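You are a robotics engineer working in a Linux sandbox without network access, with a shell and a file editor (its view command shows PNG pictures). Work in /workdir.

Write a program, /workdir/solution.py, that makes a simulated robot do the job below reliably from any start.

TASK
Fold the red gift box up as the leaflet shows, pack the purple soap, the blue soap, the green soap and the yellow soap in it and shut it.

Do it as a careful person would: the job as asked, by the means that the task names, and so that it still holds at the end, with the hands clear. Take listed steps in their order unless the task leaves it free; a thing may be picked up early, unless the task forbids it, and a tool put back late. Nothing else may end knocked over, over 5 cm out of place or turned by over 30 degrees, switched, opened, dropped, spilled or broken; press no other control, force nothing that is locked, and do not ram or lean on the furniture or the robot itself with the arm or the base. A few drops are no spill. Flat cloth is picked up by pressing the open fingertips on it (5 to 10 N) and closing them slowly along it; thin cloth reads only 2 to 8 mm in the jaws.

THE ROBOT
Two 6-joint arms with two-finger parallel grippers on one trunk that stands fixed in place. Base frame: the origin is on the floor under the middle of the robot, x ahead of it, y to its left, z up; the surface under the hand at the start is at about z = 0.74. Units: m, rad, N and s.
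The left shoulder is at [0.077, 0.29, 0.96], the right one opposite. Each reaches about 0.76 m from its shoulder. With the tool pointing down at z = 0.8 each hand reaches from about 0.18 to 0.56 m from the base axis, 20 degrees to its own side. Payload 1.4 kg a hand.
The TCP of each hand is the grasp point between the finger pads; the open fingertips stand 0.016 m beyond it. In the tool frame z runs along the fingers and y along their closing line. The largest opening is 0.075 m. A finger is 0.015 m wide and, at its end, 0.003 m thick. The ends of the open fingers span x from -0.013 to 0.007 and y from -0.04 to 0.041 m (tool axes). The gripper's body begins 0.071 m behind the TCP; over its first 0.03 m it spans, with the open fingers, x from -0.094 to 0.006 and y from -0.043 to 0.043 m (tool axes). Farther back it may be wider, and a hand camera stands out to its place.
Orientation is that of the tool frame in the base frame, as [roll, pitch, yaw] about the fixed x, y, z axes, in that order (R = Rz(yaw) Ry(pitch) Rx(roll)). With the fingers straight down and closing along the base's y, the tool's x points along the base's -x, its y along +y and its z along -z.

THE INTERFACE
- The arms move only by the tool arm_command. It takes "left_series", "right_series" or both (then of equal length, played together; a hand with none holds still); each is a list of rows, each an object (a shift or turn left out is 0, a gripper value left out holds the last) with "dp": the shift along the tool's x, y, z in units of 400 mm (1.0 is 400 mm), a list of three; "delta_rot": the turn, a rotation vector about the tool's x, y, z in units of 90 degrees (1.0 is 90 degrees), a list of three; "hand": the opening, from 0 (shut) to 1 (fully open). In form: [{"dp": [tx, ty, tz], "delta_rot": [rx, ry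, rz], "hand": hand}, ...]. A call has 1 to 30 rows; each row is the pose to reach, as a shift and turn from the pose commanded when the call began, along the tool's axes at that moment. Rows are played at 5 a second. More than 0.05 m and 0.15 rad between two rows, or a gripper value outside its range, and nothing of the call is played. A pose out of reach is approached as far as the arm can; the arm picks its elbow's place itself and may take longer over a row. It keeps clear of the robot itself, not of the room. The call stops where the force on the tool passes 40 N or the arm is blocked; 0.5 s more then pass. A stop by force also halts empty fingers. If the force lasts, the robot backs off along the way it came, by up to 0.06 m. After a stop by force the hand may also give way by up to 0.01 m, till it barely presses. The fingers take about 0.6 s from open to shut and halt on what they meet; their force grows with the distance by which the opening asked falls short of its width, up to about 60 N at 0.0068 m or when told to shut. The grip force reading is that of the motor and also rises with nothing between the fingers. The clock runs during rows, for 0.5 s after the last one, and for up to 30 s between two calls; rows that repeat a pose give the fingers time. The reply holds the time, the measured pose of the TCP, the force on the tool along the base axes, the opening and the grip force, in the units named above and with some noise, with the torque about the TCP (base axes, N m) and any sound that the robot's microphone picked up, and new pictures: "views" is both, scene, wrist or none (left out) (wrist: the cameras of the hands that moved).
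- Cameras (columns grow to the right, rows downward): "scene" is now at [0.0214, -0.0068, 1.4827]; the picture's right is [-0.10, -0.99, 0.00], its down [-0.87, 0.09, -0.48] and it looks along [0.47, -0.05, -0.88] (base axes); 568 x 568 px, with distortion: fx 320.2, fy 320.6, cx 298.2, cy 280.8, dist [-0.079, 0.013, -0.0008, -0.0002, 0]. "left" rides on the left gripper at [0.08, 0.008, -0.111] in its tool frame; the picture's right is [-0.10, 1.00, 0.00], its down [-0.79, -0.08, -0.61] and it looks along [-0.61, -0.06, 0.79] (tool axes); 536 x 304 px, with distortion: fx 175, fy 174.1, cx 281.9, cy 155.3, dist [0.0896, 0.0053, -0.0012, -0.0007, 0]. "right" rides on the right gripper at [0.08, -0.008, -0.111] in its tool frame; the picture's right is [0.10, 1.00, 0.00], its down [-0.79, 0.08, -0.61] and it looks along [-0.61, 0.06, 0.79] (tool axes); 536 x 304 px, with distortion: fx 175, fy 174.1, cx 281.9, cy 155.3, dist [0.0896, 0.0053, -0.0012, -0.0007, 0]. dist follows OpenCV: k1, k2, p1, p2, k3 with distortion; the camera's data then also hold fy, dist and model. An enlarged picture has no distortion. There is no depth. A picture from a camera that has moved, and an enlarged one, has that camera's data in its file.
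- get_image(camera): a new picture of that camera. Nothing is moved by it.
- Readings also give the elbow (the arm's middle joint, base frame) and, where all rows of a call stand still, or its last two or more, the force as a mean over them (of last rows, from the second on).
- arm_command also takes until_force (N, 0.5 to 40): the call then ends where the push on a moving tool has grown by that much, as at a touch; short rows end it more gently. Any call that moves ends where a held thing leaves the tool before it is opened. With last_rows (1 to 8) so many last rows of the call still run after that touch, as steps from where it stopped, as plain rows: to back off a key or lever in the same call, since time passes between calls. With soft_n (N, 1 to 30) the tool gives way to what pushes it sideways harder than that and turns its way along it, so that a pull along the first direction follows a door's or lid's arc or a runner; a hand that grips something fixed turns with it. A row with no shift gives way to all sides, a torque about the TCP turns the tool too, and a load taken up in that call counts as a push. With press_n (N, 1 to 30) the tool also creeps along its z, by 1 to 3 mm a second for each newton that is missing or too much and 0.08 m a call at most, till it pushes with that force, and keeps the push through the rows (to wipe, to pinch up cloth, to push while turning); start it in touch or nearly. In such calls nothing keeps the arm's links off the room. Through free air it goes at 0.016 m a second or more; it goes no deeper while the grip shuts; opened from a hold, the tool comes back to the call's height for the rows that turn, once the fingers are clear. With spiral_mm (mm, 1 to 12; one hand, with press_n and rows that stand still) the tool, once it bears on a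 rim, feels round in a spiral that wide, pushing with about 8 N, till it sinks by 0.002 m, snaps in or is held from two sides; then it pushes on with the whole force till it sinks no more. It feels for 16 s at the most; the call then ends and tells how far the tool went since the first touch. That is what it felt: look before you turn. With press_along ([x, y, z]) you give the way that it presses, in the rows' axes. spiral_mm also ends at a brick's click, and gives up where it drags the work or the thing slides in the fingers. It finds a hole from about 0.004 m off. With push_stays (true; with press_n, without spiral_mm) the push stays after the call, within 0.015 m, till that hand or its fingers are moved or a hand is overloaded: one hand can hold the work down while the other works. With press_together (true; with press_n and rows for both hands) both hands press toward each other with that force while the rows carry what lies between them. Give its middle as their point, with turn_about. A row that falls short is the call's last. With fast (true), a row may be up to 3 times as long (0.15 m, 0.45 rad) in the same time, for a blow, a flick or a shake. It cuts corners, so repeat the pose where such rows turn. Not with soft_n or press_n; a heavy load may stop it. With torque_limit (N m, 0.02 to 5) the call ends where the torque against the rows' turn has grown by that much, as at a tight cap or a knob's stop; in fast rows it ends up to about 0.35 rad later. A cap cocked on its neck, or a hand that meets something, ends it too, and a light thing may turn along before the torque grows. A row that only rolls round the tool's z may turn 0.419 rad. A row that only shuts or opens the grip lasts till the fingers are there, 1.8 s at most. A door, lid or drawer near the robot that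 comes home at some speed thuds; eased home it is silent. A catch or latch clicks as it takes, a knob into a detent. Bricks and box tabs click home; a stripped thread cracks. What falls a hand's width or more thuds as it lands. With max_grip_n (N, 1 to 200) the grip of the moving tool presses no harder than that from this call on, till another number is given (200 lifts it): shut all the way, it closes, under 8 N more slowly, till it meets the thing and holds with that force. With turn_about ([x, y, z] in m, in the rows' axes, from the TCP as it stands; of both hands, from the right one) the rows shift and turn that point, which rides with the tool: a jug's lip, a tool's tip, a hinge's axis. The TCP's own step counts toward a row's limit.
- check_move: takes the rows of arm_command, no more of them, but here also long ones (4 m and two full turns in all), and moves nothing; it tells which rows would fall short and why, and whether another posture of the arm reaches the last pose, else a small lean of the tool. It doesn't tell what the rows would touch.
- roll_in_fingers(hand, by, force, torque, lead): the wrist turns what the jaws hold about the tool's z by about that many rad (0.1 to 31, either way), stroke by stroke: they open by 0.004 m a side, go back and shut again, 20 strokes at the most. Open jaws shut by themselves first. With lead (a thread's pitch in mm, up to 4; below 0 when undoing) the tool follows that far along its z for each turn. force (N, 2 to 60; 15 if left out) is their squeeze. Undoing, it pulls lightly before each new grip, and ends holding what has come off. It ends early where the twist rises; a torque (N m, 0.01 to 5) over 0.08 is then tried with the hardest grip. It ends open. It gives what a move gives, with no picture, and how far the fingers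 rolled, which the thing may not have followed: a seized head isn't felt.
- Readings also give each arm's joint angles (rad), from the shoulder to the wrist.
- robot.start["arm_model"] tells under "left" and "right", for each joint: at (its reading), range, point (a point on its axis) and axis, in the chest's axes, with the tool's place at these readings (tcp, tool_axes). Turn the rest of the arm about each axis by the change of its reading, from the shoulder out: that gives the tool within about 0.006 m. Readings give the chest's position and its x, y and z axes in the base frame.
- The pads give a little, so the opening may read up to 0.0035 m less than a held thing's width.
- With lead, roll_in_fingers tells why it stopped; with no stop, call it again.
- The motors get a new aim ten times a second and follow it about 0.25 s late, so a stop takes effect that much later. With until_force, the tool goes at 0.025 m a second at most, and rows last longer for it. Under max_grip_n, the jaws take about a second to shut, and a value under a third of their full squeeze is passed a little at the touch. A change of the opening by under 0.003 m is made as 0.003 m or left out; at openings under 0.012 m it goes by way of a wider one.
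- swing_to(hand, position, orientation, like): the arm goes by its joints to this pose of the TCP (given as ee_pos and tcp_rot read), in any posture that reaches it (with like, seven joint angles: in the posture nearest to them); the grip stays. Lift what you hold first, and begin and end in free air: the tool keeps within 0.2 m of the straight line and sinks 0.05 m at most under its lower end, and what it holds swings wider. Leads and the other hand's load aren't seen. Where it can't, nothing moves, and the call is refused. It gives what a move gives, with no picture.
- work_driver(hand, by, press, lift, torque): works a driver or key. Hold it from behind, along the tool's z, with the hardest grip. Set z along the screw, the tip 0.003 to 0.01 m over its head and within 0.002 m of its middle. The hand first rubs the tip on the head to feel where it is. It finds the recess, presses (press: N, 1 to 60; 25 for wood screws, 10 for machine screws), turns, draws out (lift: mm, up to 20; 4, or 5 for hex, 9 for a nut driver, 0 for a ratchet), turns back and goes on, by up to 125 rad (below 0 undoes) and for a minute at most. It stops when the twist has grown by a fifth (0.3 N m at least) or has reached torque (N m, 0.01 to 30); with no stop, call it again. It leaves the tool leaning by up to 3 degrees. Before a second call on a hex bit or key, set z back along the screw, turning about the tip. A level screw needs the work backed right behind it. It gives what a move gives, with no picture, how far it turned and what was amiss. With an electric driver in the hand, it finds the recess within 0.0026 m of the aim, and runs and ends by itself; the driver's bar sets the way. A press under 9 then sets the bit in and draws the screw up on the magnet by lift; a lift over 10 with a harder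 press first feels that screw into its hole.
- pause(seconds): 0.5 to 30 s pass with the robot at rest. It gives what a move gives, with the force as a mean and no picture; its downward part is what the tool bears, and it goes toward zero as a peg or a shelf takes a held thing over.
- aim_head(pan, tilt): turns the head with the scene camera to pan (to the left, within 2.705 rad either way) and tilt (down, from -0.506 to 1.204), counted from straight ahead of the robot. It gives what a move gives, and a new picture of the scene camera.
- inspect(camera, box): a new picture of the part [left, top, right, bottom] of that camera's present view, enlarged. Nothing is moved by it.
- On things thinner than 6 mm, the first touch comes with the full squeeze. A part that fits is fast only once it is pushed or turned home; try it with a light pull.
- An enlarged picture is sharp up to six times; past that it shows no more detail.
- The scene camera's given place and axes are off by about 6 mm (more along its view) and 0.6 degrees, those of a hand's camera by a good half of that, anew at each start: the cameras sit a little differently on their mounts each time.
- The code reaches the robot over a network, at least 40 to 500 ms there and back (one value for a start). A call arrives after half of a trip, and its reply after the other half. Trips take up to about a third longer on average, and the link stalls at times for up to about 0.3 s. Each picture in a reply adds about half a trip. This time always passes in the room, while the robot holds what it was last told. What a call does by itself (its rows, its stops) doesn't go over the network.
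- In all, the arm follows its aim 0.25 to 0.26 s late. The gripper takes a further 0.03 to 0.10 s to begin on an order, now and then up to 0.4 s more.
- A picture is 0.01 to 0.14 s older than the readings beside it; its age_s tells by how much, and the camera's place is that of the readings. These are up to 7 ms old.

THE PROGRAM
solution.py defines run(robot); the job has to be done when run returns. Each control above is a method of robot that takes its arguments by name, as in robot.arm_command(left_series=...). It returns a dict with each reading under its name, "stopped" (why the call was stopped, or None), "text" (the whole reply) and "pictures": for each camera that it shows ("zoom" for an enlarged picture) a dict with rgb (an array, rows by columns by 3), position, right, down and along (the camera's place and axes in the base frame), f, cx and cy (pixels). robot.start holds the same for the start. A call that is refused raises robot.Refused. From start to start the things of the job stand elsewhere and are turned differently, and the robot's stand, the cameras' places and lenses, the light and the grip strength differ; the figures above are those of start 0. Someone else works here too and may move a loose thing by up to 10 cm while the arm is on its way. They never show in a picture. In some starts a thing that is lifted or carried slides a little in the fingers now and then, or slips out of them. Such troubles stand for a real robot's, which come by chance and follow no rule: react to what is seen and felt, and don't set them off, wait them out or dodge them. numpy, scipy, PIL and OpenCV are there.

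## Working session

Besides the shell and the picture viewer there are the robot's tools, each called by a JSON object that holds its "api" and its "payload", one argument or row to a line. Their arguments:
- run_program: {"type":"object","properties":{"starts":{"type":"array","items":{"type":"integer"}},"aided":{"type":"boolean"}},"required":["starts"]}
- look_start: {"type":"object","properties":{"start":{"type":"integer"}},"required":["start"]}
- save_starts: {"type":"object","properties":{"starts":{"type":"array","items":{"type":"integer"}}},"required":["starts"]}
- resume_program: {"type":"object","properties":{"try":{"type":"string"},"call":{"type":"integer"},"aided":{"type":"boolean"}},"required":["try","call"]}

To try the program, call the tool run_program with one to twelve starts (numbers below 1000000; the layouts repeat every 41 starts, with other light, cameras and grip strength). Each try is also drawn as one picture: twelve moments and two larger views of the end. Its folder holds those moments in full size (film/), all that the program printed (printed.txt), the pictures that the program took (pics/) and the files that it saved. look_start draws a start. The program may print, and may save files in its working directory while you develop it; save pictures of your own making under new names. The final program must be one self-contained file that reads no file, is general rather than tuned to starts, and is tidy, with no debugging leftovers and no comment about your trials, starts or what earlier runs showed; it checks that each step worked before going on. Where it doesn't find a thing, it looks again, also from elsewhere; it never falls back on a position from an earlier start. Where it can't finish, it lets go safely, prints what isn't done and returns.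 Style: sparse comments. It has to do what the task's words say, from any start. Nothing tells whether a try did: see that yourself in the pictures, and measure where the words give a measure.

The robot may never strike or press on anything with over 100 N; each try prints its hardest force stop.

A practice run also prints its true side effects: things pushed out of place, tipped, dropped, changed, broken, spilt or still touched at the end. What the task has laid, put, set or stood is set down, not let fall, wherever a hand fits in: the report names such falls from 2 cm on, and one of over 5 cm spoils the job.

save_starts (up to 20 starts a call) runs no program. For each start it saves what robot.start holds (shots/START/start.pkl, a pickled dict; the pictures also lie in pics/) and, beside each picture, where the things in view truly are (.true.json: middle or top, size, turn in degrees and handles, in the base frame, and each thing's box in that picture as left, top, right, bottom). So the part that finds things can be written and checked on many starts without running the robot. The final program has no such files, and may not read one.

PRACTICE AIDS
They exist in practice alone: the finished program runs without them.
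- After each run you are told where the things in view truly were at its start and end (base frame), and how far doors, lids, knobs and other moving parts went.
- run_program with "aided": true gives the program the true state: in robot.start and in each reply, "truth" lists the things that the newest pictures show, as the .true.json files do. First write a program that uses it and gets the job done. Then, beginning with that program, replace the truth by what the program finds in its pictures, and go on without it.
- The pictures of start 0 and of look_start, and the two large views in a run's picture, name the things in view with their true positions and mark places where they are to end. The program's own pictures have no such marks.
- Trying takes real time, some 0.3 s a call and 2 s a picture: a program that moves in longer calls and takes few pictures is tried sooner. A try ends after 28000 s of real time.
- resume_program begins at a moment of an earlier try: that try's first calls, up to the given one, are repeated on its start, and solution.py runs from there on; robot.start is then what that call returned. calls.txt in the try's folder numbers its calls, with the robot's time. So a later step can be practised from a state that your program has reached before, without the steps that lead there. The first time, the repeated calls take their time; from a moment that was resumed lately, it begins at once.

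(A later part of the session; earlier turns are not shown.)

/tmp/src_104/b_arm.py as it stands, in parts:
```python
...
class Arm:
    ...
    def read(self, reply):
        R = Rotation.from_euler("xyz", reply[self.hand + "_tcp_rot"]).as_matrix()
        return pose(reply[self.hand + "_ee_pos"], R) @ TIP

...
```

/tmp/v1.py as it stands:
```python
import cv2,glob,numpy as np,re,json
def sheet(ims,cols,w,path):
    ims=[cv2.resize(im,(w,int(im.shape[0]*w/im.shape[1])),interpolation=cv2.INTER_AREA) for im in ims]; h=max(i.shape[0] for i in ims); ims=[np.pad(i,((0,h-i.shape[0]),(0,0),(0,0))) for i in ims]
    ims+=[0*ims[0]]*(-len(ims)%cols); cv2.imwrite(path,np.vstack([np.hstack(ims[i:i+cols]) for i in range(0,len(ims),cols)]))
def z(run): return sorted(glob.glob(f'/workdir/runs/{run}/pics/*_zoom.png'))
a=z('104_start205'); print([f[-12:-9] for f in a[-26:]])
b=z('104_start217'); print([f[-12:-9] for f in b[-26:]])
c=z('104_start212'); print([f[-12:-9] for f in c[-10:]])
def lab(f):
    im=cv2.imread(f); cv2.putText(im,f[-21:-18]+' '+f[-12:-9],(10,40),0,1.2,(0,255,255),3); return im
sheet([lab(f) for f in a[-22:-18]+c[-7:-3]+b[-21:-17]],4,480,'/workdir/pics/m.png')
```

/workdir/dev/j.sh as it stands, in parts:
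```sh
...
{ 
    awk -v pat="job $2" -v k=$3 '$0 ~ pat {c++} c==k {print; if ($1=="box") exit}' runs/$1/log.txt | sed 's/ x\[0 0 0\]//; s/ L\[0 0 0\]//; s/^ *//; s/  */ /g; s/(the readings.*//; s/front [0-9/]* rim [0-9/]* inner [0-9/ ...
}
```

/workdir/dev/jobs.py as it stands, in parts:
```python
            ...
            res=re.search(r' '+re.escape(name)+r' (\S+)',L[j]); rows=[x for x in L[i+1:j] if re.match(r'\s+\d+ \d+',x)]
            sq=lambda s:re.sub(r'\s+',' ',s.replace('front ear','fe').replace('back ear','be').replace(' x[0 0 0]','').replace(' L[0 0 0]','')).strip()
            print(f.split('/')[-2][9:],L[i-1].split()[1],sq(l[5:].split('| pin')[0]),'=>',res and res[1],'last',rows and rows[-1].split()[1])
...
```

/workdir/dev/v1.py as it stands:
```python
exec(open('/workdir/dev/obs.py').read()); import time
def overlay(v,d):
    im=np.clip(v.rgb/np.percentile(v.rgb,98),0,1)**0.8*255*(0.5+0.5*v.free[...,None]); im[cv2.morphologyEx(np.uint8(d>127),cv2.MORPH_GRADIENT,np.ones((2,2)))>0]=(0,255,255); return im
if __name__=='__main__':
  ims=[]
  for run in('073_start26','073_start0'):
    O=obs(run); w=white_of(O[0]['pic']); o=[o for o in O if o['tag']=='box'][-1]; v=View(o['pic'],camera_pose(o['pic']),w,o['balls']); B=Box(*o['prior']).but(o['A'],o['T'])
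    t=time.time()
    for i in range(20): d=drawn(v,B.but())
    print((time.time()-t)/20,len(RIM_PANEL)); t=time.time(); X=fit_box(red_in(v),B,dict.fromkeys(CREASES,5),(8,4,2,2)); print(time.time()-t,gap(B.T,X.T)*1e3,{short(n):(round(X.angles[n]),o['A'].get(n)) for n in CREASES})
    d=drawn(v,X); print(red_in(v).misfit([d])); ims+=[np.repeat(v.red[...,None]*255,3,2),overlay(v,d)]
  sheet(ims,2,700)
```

View /workdir/pics/m.png

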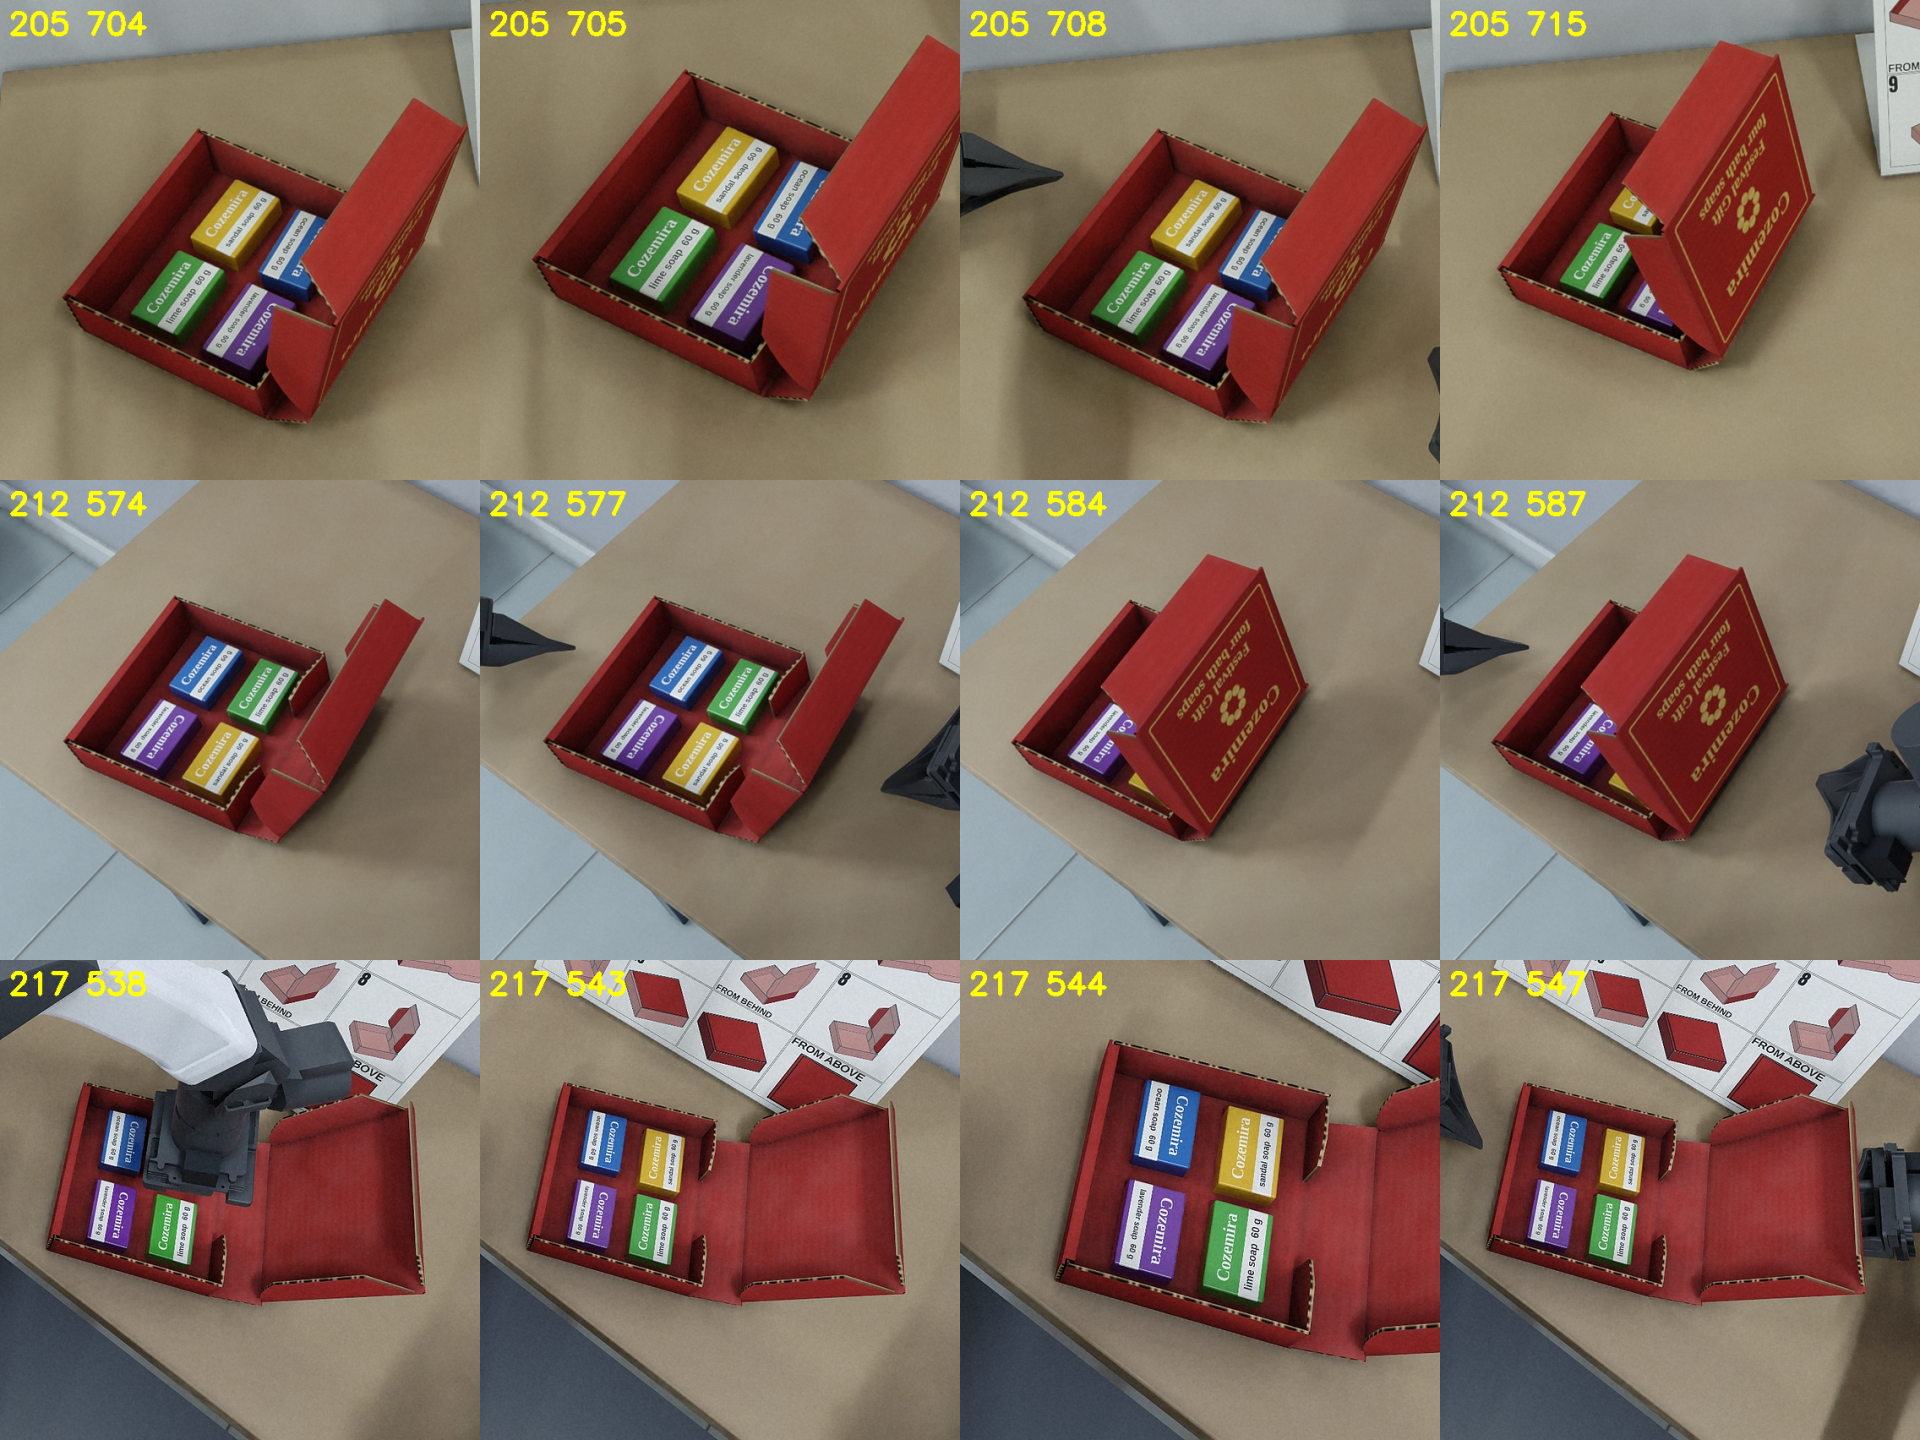

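```bash
cd /workdir; for r in 208 234 205 206 207 210 212 213 214 217 221 230; do echo == $r; awk '/job front (left|right)/{c++} c==2{print; n++; if(n>9||$1=="box"||$1=="press")exit}' runs/104_start$r/log.txt | sed 's/ x\[0 0 0\]//; s/ L\[0 0 0\]//; s/^ *//; s/  */ /g; s/(the readings.*//; s/| e.*//' | cut -c1-130 | tail -n +1 | awk 'NR==1||NR>2'; grep -B3 "job front \(left\|right\)" runs/104_start$r/log.txt | grep " box " | sed -n 2p | sed 's/.*\] *front/front/'; done 2>&1 | cut -c1-140
```

```text
== 208
job front left z [-0.34 0. -0.94] x [ 0.9 0. -0.3] p [ 46. -83.] | pin [-2. 45.] [ 0.26 -0.41 -0.88] from 38,6,14
292 7 86,6,30 w60 g0 e[-3 2 -1] L[0 2 -1] F[-3 -3 -1] t-2 
293 11 held 88,10,94 w57 g0 e[-2 2 4] L[0 0 -4] F[1 0 13] t-2 
294 13 88,11,108 w54 g0 e[-2 3 7] L[0 -2 -4] x[-1 -1 -5] F[4 0 24] t-2 
295 15 88,12,120 w48 g1 e[0 4 7] L[0 -3 -3] x[-2 -1 -8] F[6 0 28] t-2 
296 17 89,15,128 w42 g1 e[1 6 7] L[0 -3 -2] x[-2 -1 -8] F[5 2 29] t-2 
297 19 90,22,130 w36 g2 e[1 7 7] L[0 -4 -2] x[-2 -1 -8] F[5 4 30] t-2 
298 21 90,32,130 w30 g7 e[-2 11 4] L[0 -4 -1] x[-2 -1 -8] F[4 4 20] t-2 
299 21 90,32,130 w29 g3 e[-2 9 0] L[0 -4 -1] x[-1 -2 -8] F[-1 5 12] t-2 
front 38 rim 6 inner 14 side+ 81 fe+ 76 be+ -33 side- 80 fe- 77 be- -29
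== 234
job front left z [ 0. 0. -1.] x [1. 0. 0.] p [-46. -83.] | pin [ 6. 61.] [-0.31 -0.15 -0.94] from 40,6,15
276 7 86,6,30 w60 g0 e[-1 3 3] L[0 2 -1] F[5 -4 0] t2 
277 11 held 88,10,94 w57 g1 e[-2 4 9] L[0 0 -4] F[0 0 10] t2 
278 11 held 88,10,94 w57 g0 e[-2 4 2] L[0 0 -4] x[0 0 -8] F[-1 1 9] t2 
279 13 88,11,108 w54 g1 e[-2 4 6] L[0 -2 -4] x[0 0 -8] F[-1 2 20] t2 
280 15 88,12,120 w49 g1 e[-2 0 2] L[0 -3 -3] x[0 0 -8] F[0 0 10] t2 
281 17 89,15,128 w42 g0 e[-1 3 5] L[0 -3 -2] x[0 0 -8] F[-1 2 14] t2 
282 19 90,22,130 w35 g2 e[-1 4 4] L[0 -4 -2] x[0 0 -8] F[-1 3 15] t2 
! 283 stopped in row 2 (left hand): the held thing left the tool; the commanded pose is now the measured one
front 40 rim 6 inner 15 side+ 80 fe+ 82 be+ -31 side- 72 fe- 75 be- -19
== 205
job front left z [-0.34 0. -0.94] x [ 0.9 0. -0.3] p [ 46. -83.] | pin [-11. 30.] [ 0.25 -0.4 -0.88] from 40,6,14
271 7 86,6,30 w59 g0 e[-1 2 -2] L[0 2 -1] F[6 -3 -1] t-1 
272 11 held 88,10,94 w59 g0 e[-2 -1 6] L[0 0 -4] F[3 -1 10] t-1 
273 13 88,11,108 w55 g0 e[-1 3 9] L[0 -2 -4] x[-1 0 -5] F[3 -1 22] t-1 
274 13 88,11,108 w55 g0 e[-2 0 5] L[0 -2 -4] x[-2 0 -8] F[4 -1 20] t-1 
275 15 88,12,120 w48 g0 e[-2 2 7] L[0 -3 -3] x[-2 0 -8] F[4 1 24] t-1 
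276 17 89,15,128 w42 g1 e[-3 3 9] L[0 -3 -2] x[-2 0 -8] F[5 0 25] t-1 
277 17 89,15,128 w43 g1 e[-3 4 4] L[0 -3 -2] x[-2 0 -8] F[4 3 19] t-1 
278 19 90,22,130 w35 g2 e[-5 6 1] L[0 -4 -2] x[-2 -1 -8] F[5 3 15] t-1 
front 40 rim 6 inner 14 side+ 77 fe+ 72 be+ -36 side- 80 fe- 78 be- -36
== 206
job front left z [-0.34 0. -0.94] x [ 0.9 0. -0.3] p [ 46. -83.] | pin [-18. 58.] [ 0.22 -0.45 -0.87] from 35,7,16
248 4 35,7,16 w60 g0 e[-2 -1 0] F[3 2 1] t1 
249 7 86,7,30 w60 g0 e[-4 2 2] L[0 2 -1] F[-3 -3 0] t1 
250 11 held 88,10,94 w57 g0 e[-4 3 8] L[0 0 -4] F[0 0 10] t1 
251 13 88,11,108 w54 g1 e[-4 4 10] L[0 -2 -4] x[-2 -1 -8] F[4 0 25] t1 
252 13 88,11,108 w54 g1 e[-4 3 7] L[0 -2 -4] x[-2 -1 -8] F[1 1 18] t1 
253 13 88,11,108 w55 g1 e[-4 3 3] L[0 -2 -4] x[-2 -1 -8] F[2 1 14] t1 
254 15 88,12,120 w49 g2 e[-5 5 7] L[0 -3 -3] x[-2 -1 -8] F[2 1 21] t1 
255 15 88,12,120 w49 g2 e[-5 3 5] L[0 -3 -3] x[-2 -1 -8] F[2 3 16] t1 
front 35 rim 7 inner 16 side+ 81 fe+ 84 be+ -39 side- 77 fe- 79 be- -22
== 207
job front left z [-0.34 0. -0.94] x [ 0.9 0. -0.3] p [ 23. -83.] | pin [-11. 30.] [ 0.25 -0.4 -0.88] from 39,4,10
238 7 86,4,30 w60 g0 e[-2 0 -2] L[0 2 -1] F[-5 -1 1] t-2 
239 11 held 88,10,94 w57 g0 e[-2 0 3] L[0 0 -4] F[1 0 8] t-2 
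240 13 88,11,108 w54 g0 e[-1 -3 4] L[0 -2 -4] x[-1 0 -3] F[5 0 18] t-2 
241 15 88,12,120 w48 g0 e[0 -1 7] L[0 -3 -3] x[-2 0 -8] F[5 1 26] t-2 
242 17 89,15,128 w42 g2 e[-1 3 7] L[0 -3 -2] x[-2 0 -8] F[4 3 24] t-2 
243 19 90,22,130 w36 g2 e[-3 7 3] L[0 -4 -2] x[-2 0 -8] F[2 3 15] t-2 
244 21 90,32,130 w28 g3 e[-4 8 1] L[0 -4 -1] x[-2 -1 -8] F[1 5 11] t-2 
! 245 stopped in row 7 (left hand): the held thing left the tool; the commanded pose is now the measured one
front 39 rim 4 inner 10 side+ 79 fe+ 80 be+ -29 side- 81 fe- 74 be- -37
== 210
job front left z [-0.34 0. -0.94] x [ 0.9 0. -0.3] p [ 46. -83.] | pin [-20. 70.] [ 0.15 -0.17 -0.97] from 39,7,16
251 7 86,7,30 w60 g0 e[1 2 0] L[0 2 -1] F[5 -4 0] t-1 
252 11 held 88,10,94 w57 g0 e[0 5 2] L[0 0 -4] F[0 -1 6] t-1 
253 13 88,11,108 w54 g0 e[0 3 5] L[0 -2 -4] x[0 -1 -2] F[1 1 13] t-1 
254 15 88,12,120 w48 g1 e[-1 4 7] L[0 -3 -3] x[-2 -1 -7] F[3 1 23] t-1 
255 17 89,15,128 w42 g1 e[-1 4 8] L[0 -3 -2] x[-2 -1 -8] F[4 1 26] t-1 
256 17 89,15,128 w42 g1 e[-1 4 4] L[0 -3 -2] x[-2 0 -8] F[1 1 17] t-1 
257 19 90,22,130 w36 g2 e[-2 4 3] L[0 -4 -2] x[-2 -1 -8] F[1 3 11] t-1 
258 21 90,32,130 w28 g2 e[-2 7 1] L[0 -4 -1] x[-2 -1 -8] F[4 4 10] t-1 
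front 39 rim 7 inner 16 side+ 80 fe+ 80 be+ -31 side- 80 fe- 76 be- -31
== 212
job front left z [-0.34 0. -0.94] x [ 0.9 0. -0.3] p [ 46. -83.] | pin [-11. 30.] [ 0.25 -0.4 -0.88] from 39,6,13
295 7 86,6,30 w60 g0 e[-1 2 -5] L[0 2 -1] F[-2 -3 0] t-1 
296 11 held 88,10,94 w57 g0 e[-1 0 -2] L[0 0 -4] F[0 -1 6] t-1 
297 13 88,11,108 w54 g0 e[0 -2 2] L[0 -2 -4] x[1 0 4] F[3 0 14] t-1 
298 15 88,12,120 w48 g1 e[-1 0 5] L[0 -3 -3] F[5 1 25] t-1 
299 17 89,15,128 w42 g2 e[-2 6 -1] L[0 -3 -2] x[-2 0 -8] F[1 4 15] t-1 
300 19 90,22,130 w36 g2 e[-3 5 -1] L[0 -4 -2] x[-1 -1 -4] F[1 5 11] t-1 
301 21 90,32,130 w28 g3 e[-3 6 0] L[0 -4 -1] x[1 -2 -1] F[2 6 6] t-1 
! 302 stopped in row 8 (left hand): the held thing left the tool; the commanded pose is now the measured one
front 39 rim 6 inner 13 side+ 81 fe+ 77 be+ -35 side- 81 fe- 81 be- -36
== 213
job front left z [-0.34 0. -0.94] x [ 0.9 0. -0.3] p [ 46. -83.] | pin [-49. 55.] [ 0.23 -0.12 -0.97] from 39,5,12
304 7 86,5,30 w60 g0 e[-1 3 -3] L[0 2 -1] F[5 -4 1] t-1 
305 11 held 88,10,94 w57 g0 e[-2 5 1] L[0 0 -4] F[3 -1 7] t-1 
306 13 88,11,108 w54 g1 e[-2 0 0] L[0 -2 -4] x[0 -1 0] F[0 1 6] t-1 
307 15 88,12,120 w48 g1 e[-2 -2 1] L[0 -3 -3] x[0 -1 0] F[0 3 8] t-1 
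308 17 89,15,128 w42 g1 e[-4 -1 0] L[0 -3 -2] x[0 -1 -1] F[1 3 7] t-1 
309 19 90,22,130 w35 g2 e[-4 -1 1] L[0 -4 -2] x[0 -1 -1] F[1 3 6] t-1 
310 21 90,32,130 w28 g2 e[-5 0 1] L[0 -4 -1] x[0 -1 -2] F[0 5 6] t-1 
311 32 latch 90,90,90 w12 g2 e[-4 2 -1] L[0 0 -3] F[0 -1 4] t-1 
front 39 rim 5 inner 12 side+ 83 fe+ 80 be+ -40 side- 81 fe- 82 be- -35
== 214
job front left z [-0.34 0. -0.94] x [ 0.9 0. -0.3] p [ 46. -83.] | pin [-33. 50.] [ 0.23 -0.12 -0.97] from 41,5,12
246 7 86,5,30 w59 g0 e[-1 1 0] L[0 2 -1] F[2 -3 -1] t1 
247 11 held 88,10,94 w59 g0 e[-2 3 9] L[0 0 -4] F[2 -2 17] t1 
248 11 held 88,10,94 w59 g0 e[-2 3 7] L[0 0 -4] x[-2 0 -8] F[2 -3 24] t1 
249 13 88,11,108 w55 g0 e[1 4 10] L[0 -2 -4] x[-2 0 -8] F[4 -3 28] t1 
250 13 88,11,108 w55 g0 e[0 4 9] L[0 -2 -4] x[-2 0 -8] F[5 -2 27] t1 
251 13 88,11,108 w55 g0 e[0 5 9] L[0 -2 -4] x[-2 0 -8] F[6 -3 26] t1 
252 13 88,11,108 w55 g0 e[-1 5 10] L[0 -2 -4] x[-2 0 -8] F[6 -2 27] t1 
253 15 88,12,120 w48 g0 e[1 5 12] L[0 -3 -3] x[-2 0 -8] F[4 -1 29] t1 
front 41 rim 5 inner 12 side+ 71 fe+ 73 be+ -31 side- 77 fe- 79 be- -22
== 217
job front left z [-0.34 0. -0.94] x [ 0.9 0. -0.3] p [ 46. -83.] | pin [-11. 30.] [ 0.25 -0.4 -0.88] from 39,6,14
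227 7 86,6,30 w60 g0 e[-2 0 0] L[0 2 -1] F[5 -4 0] t-2 
228 11 held 88,10,94 w57 g0 e[-2 2 7] L[0 0 -4] F[1 -1 14] t-2 
229 13 88,11,108 w54 g0 e[-4 0 7] L[0 -2 -4] x[-1 0 -5] F[2 -2 18] t-2 
230 15 88,12,120 w48 g1 e[-6 4 8] L[0 -3 -3] x[-2 0 -8] F[3 1 22] t-2 
231 15 88,12,120 w48 g1 e[-6 6 1] L[0 -3 -3] x[-2 0 -8] F[3 1 14] t-2 
232 17 89,15,128 w42 g3 e[-6 7 3] L[0 -3 -2] x[-2 -1 -7] F[1 3 14] t-2 
233 17 89,15,128 w42 g2 e[-6 4 -1] L[0 -3 -2] x[-1 -2 -8] F[0 5 10] t-2 
234 19 90,22,130 w36 g4 e[-7 2 1] L[0 -4 -2] x[-1 -3 -6] F[1 6 11] t-2 
front 39 rim 6 inner 14 side+ 77 fe+ 74 be+ -24 side- 79 fe- 76 be- -27
== 221
job front left z [-0.34 0. -0.94] x [ 0.9 0. -0.3] p [ 46. -83.] | pin [-43. 57.] [ 0.26 -0.21 -0.94] from 40,5,12
247 7 86,5,30 w60 g0 e[1 0 -3] L[0 2 -1] F[4 -3 1] t-2 
248 11 held 88,10,94 w57 g0 e[-1 1 3] L[0 0 -4] F[1 -1 11] t-2 
249 13 88,11,108 w54 g1 e[-1 -1 2] L[0 -2 -4] x[-1 0 -2] F[0 1 9] t-2 
250 15 88,12,120 w48 g1 e[-3 1 -2] L[0 -3 -3] x[-1 0 -5] F[1 2 6] t-2 
251 17 89,15,128 w43 g1 e[-3 1 0] L[0 -3 -2] x[-1 0 -2] F[2 2 5] t-2 
252 19 90,22,130 w35 g2 e[-4 1 1] L[0 -4 -2] x[0 -1 -2] F[2 4 7] t-2 
253 21 90,32,130 w28 g2 e[-4 1 1] L[0 -4 -1] x[0 -1 -2] F[0 5 4] t-2 
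254 32 latch 90,90,90 w11 g4 e[-2 0 -1] L[0 0 -3] F[2 0 4] t-2 
front 40 rim 5 inner 12 side+ 83 fe+ 80 be+ -37 side- 81 fe- 77 be- -38
== 230
job front left z [-0.34 0. -0.94] x [ 0.9 0. -0.3] p [ 46. -83.] | pin [-29. 56.] [ 0.17 -0.46 -0.87] from 39,6,15
243 7 86,6,30 w60 g0 e[-3 3 -2] L[0 2 -1] F[-1 -1 -1] t-1 
244 11 held 88,10,94 w57 g0 e[-3 2 0] L[0 0 -4] F[0 -1 6] t-1 
245 13 88,11,108 w54 g0 e[-3 -1 2] L[0 -2 -4] x[0 -1 0] F[0 1 10] t-1 
246 15 88,12,120 w48 g2 e[-5 3 3] L[0 -3 -3] x[0 -1 -3] F[1 3 13] t-1 
247 17 89,15,128 w43 g3 e[-7 7 2] L[0 -3 -2] x[-1 -2 -7] F[0 6 13] t-1 
248 17 89,15,128 w43 g4 e[-7 4 -1] L[0 -3 -2] x[-1 -3 -7] F[3 8 8] t-1 
249 19 90,22,130 w35 g3 e[-7 3 1] L[0 -4 -2] x[0 -4 -4] F[-1 7 9] t-1 
250 21 90,32,130 w29 g4 e[-6 1 1] L[0 -4 -1] x[1 -6 -5] F[-3 9 6] t-1 
front 39 rim 6 inner 15 side+ 80 fe+ 78 be+ -38 side- 82 fe- 77 be- -38
```

```bash
cd /workdir; export OMP_NUM_THREADS=1; cat > /tmp/v2.py <<'E'
exec(open('/tmp/v1.py').read().split("a=z(")[0])
def lab(f):
    im=cv2.imread(f); cv2.putText(im,f[-21:-18]+' '+f[-12:-9],(10,40),0,1.2,(0,255,255),3); return im
ims=[]
for run,call in (('104_start208',359),('104_start234',329),('104_start205',345)):
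    fs=z(run); n=[int(f[-12:-9]) for f in fs]
    k=next(i for i in range(1,len(n)) if n[i]-n[i-1]>40 and n[i]>250)
    ims+=[lab(f) for f in (fs[k-2],fs[k],fs[k+1])]
sheet(ims,3,640,'/workdir/pics/m.png')
E
python /tmp/v2.py; sed -n 216,256p runs/104_start205/log.txt | sed 's/ x\[0 0 0\]//; s/ L\[0 0 0\]//; s/^ *//; s/  */ /g; s/(the readings.*//' | cut -c1-150; sed -n 222,300p runs/104_start234/log.txt | grep -v "^ *[0-9]* [0-9]* *press\|^ *[0-9]* [0-9]*    w0" | sed 's/ x\[0 0 0\]//; s/ L\[0 0 0\]//; s/^ *//; s/  */ /g; s/(the readings.*//' | cut -c1-130 | head -60
```

```text
box 345 142,-135,-37 moved [2. 6.] -3.3 err [0. 0.] 0.0 [0.03] front 50 rim 50 inner 65 side+ 85 fe+ 88 be+ -35 side- 85 fe- 94 be- -35
CK 346 before front t=2245 clock=750
job front left z [-0.34 0. -0.94] x [ 0.9 0. -0.3] p [ 46. -92.] | pin [49. 31.] [ 0.35 -0.36 -0.87] from 50,50,65
350 4 50,50,65 w50 g0 e[-1 0 1] F[-2 0 1] t-0 | e[0 0 2] F[-2 0 9] t0
351 7 68,50,65 w40 g0 e[-1 4 1] L[0 1 0] F[2 -1 1] t-1 | e[0 -1 2] F[-1 1 24] t0
352 11 88,46,108 w38 g3 e[-2 11 18] L[0 -4 -2] F[5 3 27] t-1 | e[0 -1 2] F[-3 1 23] t1
353 11 88,46,108 w38 g3 e[1 11 12] L[0 -4 -2] x[-2 -1 -8] F[6 3 29] t-1 | e[1 0 2] F[-5 0 20] t2
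354 11 88,46,108 w38 g2 e[0 11 12] L[0 -4 -2] x[-2 -1 -8] F[7 4 29] t-1 | e[1 0 2] F[-5 0 21] t2
355 11 88,46,108 w38 g3 e[0 11 12] L[0 -4 -2] x[-2 -1 -8] F[6 5 29] t-1 | e[1 0 2] F[-4 -1 21] t2
box 360 142,-135,-37 moved [ 0. -0.] 0.0 err [0. 0.] 0.0 [0.02] front 50 rim 50 inner 65 side+ 85 fe+ 88 be+ -35 side- 85 fe- 93 be- -35
CK 361 before front t=2304 clock=784
job front left z [-0.34 0. -0.94] x [ 0.9 0. -0.3] p [ 46. -92.] | pin [-24. 34.] [ 0.14 -0.35 -0.93] from 50,50,65
365 4 50,50,65 w50 g0 e[1 -1 1] F[0 0 1] t-1 | e[0 0 2] F[-2 -1 11] t-0
366 7 68,50,65 w40 g0 e[-1 5 1] L[0 1 0] F[-2 -1 2] t-2 | e[0 -1 3] F[0 0 24] t0
367 11 88,46,108 w38 g7 e[-2 12 18] L[0 -4 -2] F[4 4 27] t-2 | e[0 -2 2] F[-2 1 21] t1
368 11 88,46,108 w38 g8 e[1 12 12] L[0 -4 -2] x[-2 -1 -8] F[7 5 30] t-2 | e[1 0 2] F[-3 -1 21] t1
369 11 88,46,108 w38 g7 e[0 12 12] L[0 -4 -2] x[-2 -1 -8] F[8 4 30] t-2 | e[1 1 2] F[-4 -1 21] t1
370 11 88,46,108 w38 g7 e[2 13 11] L[0 -4 -2] x[-2 -1 -8] F[6 5 30] t-2 | e[1 0 2] F[-4 -2 21] t1
371 13 88,46,120 w36 g18 e[1 17 14] L[0 -4 -1] x[-2 -1 -8] F[7 7 33] t-2 | e[2 0 2] F[-3 0 21] t1
372 13 88,46,120 w36 g18 e[1 17 14] L[0 -4 -1] x[-2 -1 -8] F[5 7 32] t-2 | e[1 0 1] F[-3 -1 22] t1
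373 13 88,46,120 w36 g18 e[1 17 13] L[0 -4 -1] x[-2 -1 -8] F[6 6 31] t-2 | e[2 0 1] F[-3 -1 22] t1
374 13 88,46,120 w36 g17 e[1 18 14] L[0 -4 -1] x[-2 -1 -8] F[8 7 31] t-2 | e[2 0 1] F[-3 -1 22] t1
box 379 142,-134,-37 moved [ 1. -0.] -0.0 err [0. 0.] 0.0 [0.03] front 50 rim 48 inner 64 side+ 85 fe+ 87 be+ -36 side- 85 fe- 93 be- -35
CK 380 before front t=2369 clock=819
job front left z [-0.34 0. -0.94] x [ 0.9 0. -0.3] p [ 46. -92.] | pin [-8. 58.] [ 0.23 -0.38 -0.9 ] from 50,48,64
384 4 50,48,64 w48 g0 e[0 0 1] F[0 0 1] t-1 | e[-1 1 2] F[0 1 10] t1
385 7 68,48,64 w40 g0 e[-1 4 1] L[0 1 0] F[5 -1 1] t-2 | e[0 1 2] F[-1 -1 23] t1
386 11 88,46,108 w38 g2 e[-2 0 -1] L[0 -4 -2] F[1 3 0] t-2 | e[0 0 2] F[-2 0 21] t2
387 13 88,46,120 w33 g2 e[-1 -1 -1] L[0 -4 -1] x[0 0 1] F[2 3 0] t-2 | e[0 0 2] F[-1 -1 21] t2
388 15 89,46,128 w30 g2 e[-1 -2 0] L[0 -4 0] x[1 0 2] F[-3 4 0] t-2 | e[0 0 2] F[-2 0 19] t2
389 17 90,46,130 w27 g2 e[-1 -2 1] L[0 -4 0] x[1 0 2] F[-2 3 1] t-2 | e[0 -1 2] F[0 1 20] t2
390 19 90,46,130 w24 g2 e[-1 -2 1] L[0 -4 0] x[0 0 1] F[-2 3 2] t-2 | e[1 -1 2] F[-2 0 21] t2
391 30 latch 90,90,90 w11 g2 e[-1 -1 0] L[0 0 -3] F[-1 -1 4] t-2 | e[1 0 1] F[0 0 -2] t2
press right [-75. -84. 52.] z [ 0.23 -0.38 -0.9 ] x [ 0.68 0.73 -0.13]
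393 2 w0 g46 e[0 -1 2] F[-2 -2 3] t-1
394 4 press w0 g46 e[1 -2 7] L[0 0 -11] F[-1 3 20] t-2
395 8 press w0 g46 e[4 0 1] L[0 0 -27] F[-3 -2 34] t-1
! 396 heard: click, click
397 12 w0 g46 e[1 0 -2] F[-3 -2 -2] t-0
399 45 90,90,90 w34 g0 e[-1 -1 -3] F[0 0 0] t-2 | e[1 0 0] F[1 1 -2] t1
box 402 141,-134,-37 moved [ 1. -0.] -0.0 err [0. 0.] 0.0 [0.03] front 89 rim 85 inner 93 side+ 89 fe+ 90 be+ -36 side- 90 fe- 90 be- -36
326 47 90,90,90 w34 g0 e[2 -2 0] F[-1 0 0] t2 | e[3 1 -1] F[1 1 -1] t0
box 329 114,139,21 moved [ 2. -3.] -1.9 err [0. 0.] 0.0 [0.04] front 49 rim 45 inner 61 side+ 82 fe+ 88 be+ -31 side- 80 fe- 89 be
CK 330 before front t=2063 clock=657
job front left z [ 0. 0. -1.] x [1. 0. 0.] p [-46. -91.] | pin [ 7. 62.] [-0.29 -0.17 -0.94] from 49,45,61
334 4 49,45,61 w50 g0 e[0 2 0] F[2 0 1] t-1 | e[-1 -2 6] F[4 0 17] t-2
335 7 67,45,61 w40 g0 e[1 -5 7] L[0 1 0] F[2 -7 14] t-1 | e[1 -2 5] F[1 -2 26] t-0
336 11 88,45,108 w37 g1 e[3 -3 15] L[0 -3 -2] F[-2 1 30] t-1 | e[1 -1 4] F[2 -2 27] t1
! 337 stopped in row 2 (left hand): the force on the tool passed its limit at 50 N 
STOP 339 12 14 left e[1 -2 20] L[[-1.2493199017002916, 3.2583358254653287, -1.955108035814065]] F[-1 0 4] q[0.1 0.7 1.62 0.83 1.55
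box 344 114,138,21 moved [-0. 0.] 0.1 err [0. 0.] 0.0 [0.05] front 48 rim 46 inner 62 side+ 82 fe+ 87 be+ -31 side- 80 fe- 89 be- 
CK 345 before front t=2119 clock=689
job front left z [ 0. 0. -1.] x [1. 0. 0.] p [-46. -91.] | pin [37. 58.] [-0.2 -0.31 -0.93] from 48,46,62
349 4 48,46,62 w50 g0 e[0 3 0] F[0 -1 1] t-1 | e[-1 1 7] F[2 1 18] t-1
350 7 67,46,62 w40 g1 e[1 -3 8] L[0 1 0] F[2 -6 12] t-1 | e[2 1 2] F[4 0 25] t1
351 11 88,46,108 w37 g0 e[3 -6 16] L[0 -4 -2] F[-1 1 29] t-1 | e[1 1 4] F[3 0 26] t2
! 352 stopped in row 2 (left hand): the force on the tool passed its limit at 47 N 
STOP 354 12 14 left e[1 -3 21] L[[-1.2659238787260656, 3.2844727246301697, -1.8999146439857844]] F[-2 0 4] q[0.1 0.69 1.64 0.81 1.
box 359 114,138,21 moved [-0. 0.] 0.1 err [0. 0.] 0.0 [0.04] front 48 rim 47 inner 63 side+ 82 fe+ 82 be+ -31 side- 79 fe- 89 be- 
CK 360 before front t=2180 clock=720
job front left z [ 0.17 0. -0.98] x [1. 0. 0.2] p [-23. -92.] | pin [ 1. 30.] [-0.24 -0.31 -0.92] from 48,47,63
364 4 48,47,63 w50 g0 e[-1 0 -2] F[4 0 0] t-2 | e[-2 -1 7] F[2 0 15] t-0
365 7 66,47,63 w40 g1 e[-1 -3 6] L[0 1 1] F[-1 -6 13] t-0 | e[-1 1 3] F[3 -1 26] t1
366 11 88,46,108 w37 g0 e[0 5 18] L[0 -4 -2] F[-7 6 29] t-0 | e[-1 0 4] F[3 1 26] t2
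! 367 stopped in row 1 (left hand): the force on the tool passed its limit at 42 N 
STOP 369 11 12 left e[0 6 23] L[[-1.2753133270202281, 3.2934964924363563, -1.8778862511435617]] F[-2 -1 5] q[0.1 0.79 1.49 1.01 1.
box 374 114,139,21 moved [ 0. -0.] 0.0 err [0. 0.] 0.0 [0.04] front 49 rim 46 inner 62 side+ 82 fe+ 84 be+ -31 side- 80 fe- 89 be-
CK 375 before front t=2233 clock=752
job front left z [ 0.17 0. -0.98] x [1. 0. 0.2] p [-23. -91.] | pin [-8. 62.] [-0.18 -0.3 -0.94] from 49,46,62
379 4 49,46,62 w49 g0 e[-2 1 0] F[0 -1 1] t1 | e[1 3 6] F[1 0 18] t1
380 7 67,46,62 w40 g0 e[0 3 4] L[0 1 0] F[3 -2 3] t1 | e[2 2 5] F[4 0 26] t3
381 11 88,46,108 w38 g3 e[0 12 16] L[0 -4 -2] F[-3 3 22] t1 | e[2 2 5] F[2 1 23] t4
382 11 88,46,108 w38 g3 e[2 12 12] L[0 -4 -2] x[1 -1 -8] F[-6 4 29] t1 | e[2 2 5] F[4 -2 23] t4
383 11 88,46,108 w38 g4 e[2 12 12] L[0 -4 -2] x[1 -1 -8] F[-3 4 28] t1 | e[2 2 5] F[4 -2 23] t4
384 11 88,46,108 w38 g3 e[3 13 13] L[0 -4 -2] x[1 -1 -8] F[-6 5 28] t1 | e[2 2 5] F[4 -1 24] t4
box 389 114,139,22 moved [-0. -0.] 0.1 err [0. 0.] 0.0 [0.05] front 49 rim 45 inner 61 side+ 82 fe+ 79 be+ -31 side- 80 fe- 89 be-
CK 390 before front t=2293 clock=785
job front left z [ 0. 0. -1.] x [1. 0. 0.] p [-46. -91.] | pin [-1. 68.] [-0.39 -0.21 -0.9 ] from 49,45,61
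394 4 49,45,61 w50 g0 e[1 -3 -2] F[1 1 1] t-3 | e[0 -1 6] F[6 1 17] t-1
395 4 49,45,61 w50 g0 e[0 0 -1] F[1 0 0] t-1 | e[0 -1 7] F[4 -1 15] t1
396 7 67,45,61 w40 g1 e[1 -2 8] L[0 1 0] F[1 -7 11] t0 | e[1 -1 4] F[2 -2 25] t1
397 11 88,45,108 w37 g2 e[1 8 20] L[0 -3 -2] F[-3 4 29] t0 | e[1 -1 5] F[4 -1 25] t2
! 398 stopped in row 1 (left hand): the force on the tool passed its limit at 40 N 
STOP 400 11 12 left e[0 -1 20] L[[-1.27113802843319, 3.2590342835961073, -1.9398205203101113]] F[0 -1 4] q[0.12 0.71 1.6 0.85 1.58
box 405 115,138,22 moved [-0. 1.] 0.1 err [0. 0.] 0.0 [0.07] front 53 rim 46 inner 62 side+ 82 fe+ 78 be+ -31 side- 80 fe- 98 be- 
CK 406 before front t=2351 clock=816
job front left z [ 0. 0. -1.] x [1. 0. 0.] p [-46. -91.] | pin [ 1. 38.] [-0.33 -0.26 -0.91] from 53,46,62
410 4 53,46,62 w49 g0 e[1 0 3] F[-1 0 0] t-1 | e[-1 -1 7] F[2 0 19] t-2
411 7 69,46,62 w41 g2 e[1 -2 7] L[0 1 0] F[0 -2 7] t-4 | e[1 0 3] F[4 0 27] t-0
412 11 88,46,108 w39 g15 e[2 13 12] L[0 -4 -2] F[-1 3 29] t-4 | e[0 0 5] F[4 0 25] t1
413 11 88,46,108 w39 g14 e[2 13 12] L[0 -4 -2] x[0 -1 -8] F[-1 4 36] t-4 | e[0 -1 5] F[3 -1 26] t2
414 11 88,46,108 w39 g14 e[3 14 12] L[0 -4 -2] x[0 -1 -8] F[0 2 35] t-4 | e[0 -1 5] F[3 -1 26] t2
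415 11 88,46,108 w39 g14 e[3 13 12] L[0 -4 -2] x[0 -1 -8] F[-1 3 35] t-4 | e[0 -1 5] F[1 -2 26] t2
box 420 115,138,22 moved [-0. -0.] -0.0 err [0. 0.] 0.0 [0.1] front 50 rim 46 inner 62 side+ 82 fe+ 77 be+ -31 side- 80 fe- 95 be-
CK 421 before front t=2405 clock=846
job front left z [ 0. 0. -1.] x [1. 0. 0.] p [-46. -92.] | pin [-14. 57.] [-0.3 -0.16 -0.94] from 50,46,62
425 4 50,46,62 w51 g0 e[-1 -3 1] F[1 -1 0] t-4 | e[2 -2 6] F[6 1 17] t-0
426 7 67,46,62 w40 g2 e[0 7 1] L[0 1 0] F[-2 -1 3] t-5 | e[3 -2 4] F[2 -2 27] t1
427 11 88,46,108 w39 g8 e[1 13 13] L[0 -4 -2] F[-3 2 29] t-5 | e[2 -2 4] F[3 -1 26] t3
428 11 88,46,108 w39 g8 e[1 13 13] L[0 -4 -2] x[0 -1 -8] F[-2 2 38] t-5 | e[2 -2 5] F[3 -3 24] t4
429 11 88,46,108 w39 g8 e[1 13 13] L[0 -4 -2] x[0 -1 -8] F[-1 3 38] t-5 | e[2 -2 5] F[2 -2 23] t4
```

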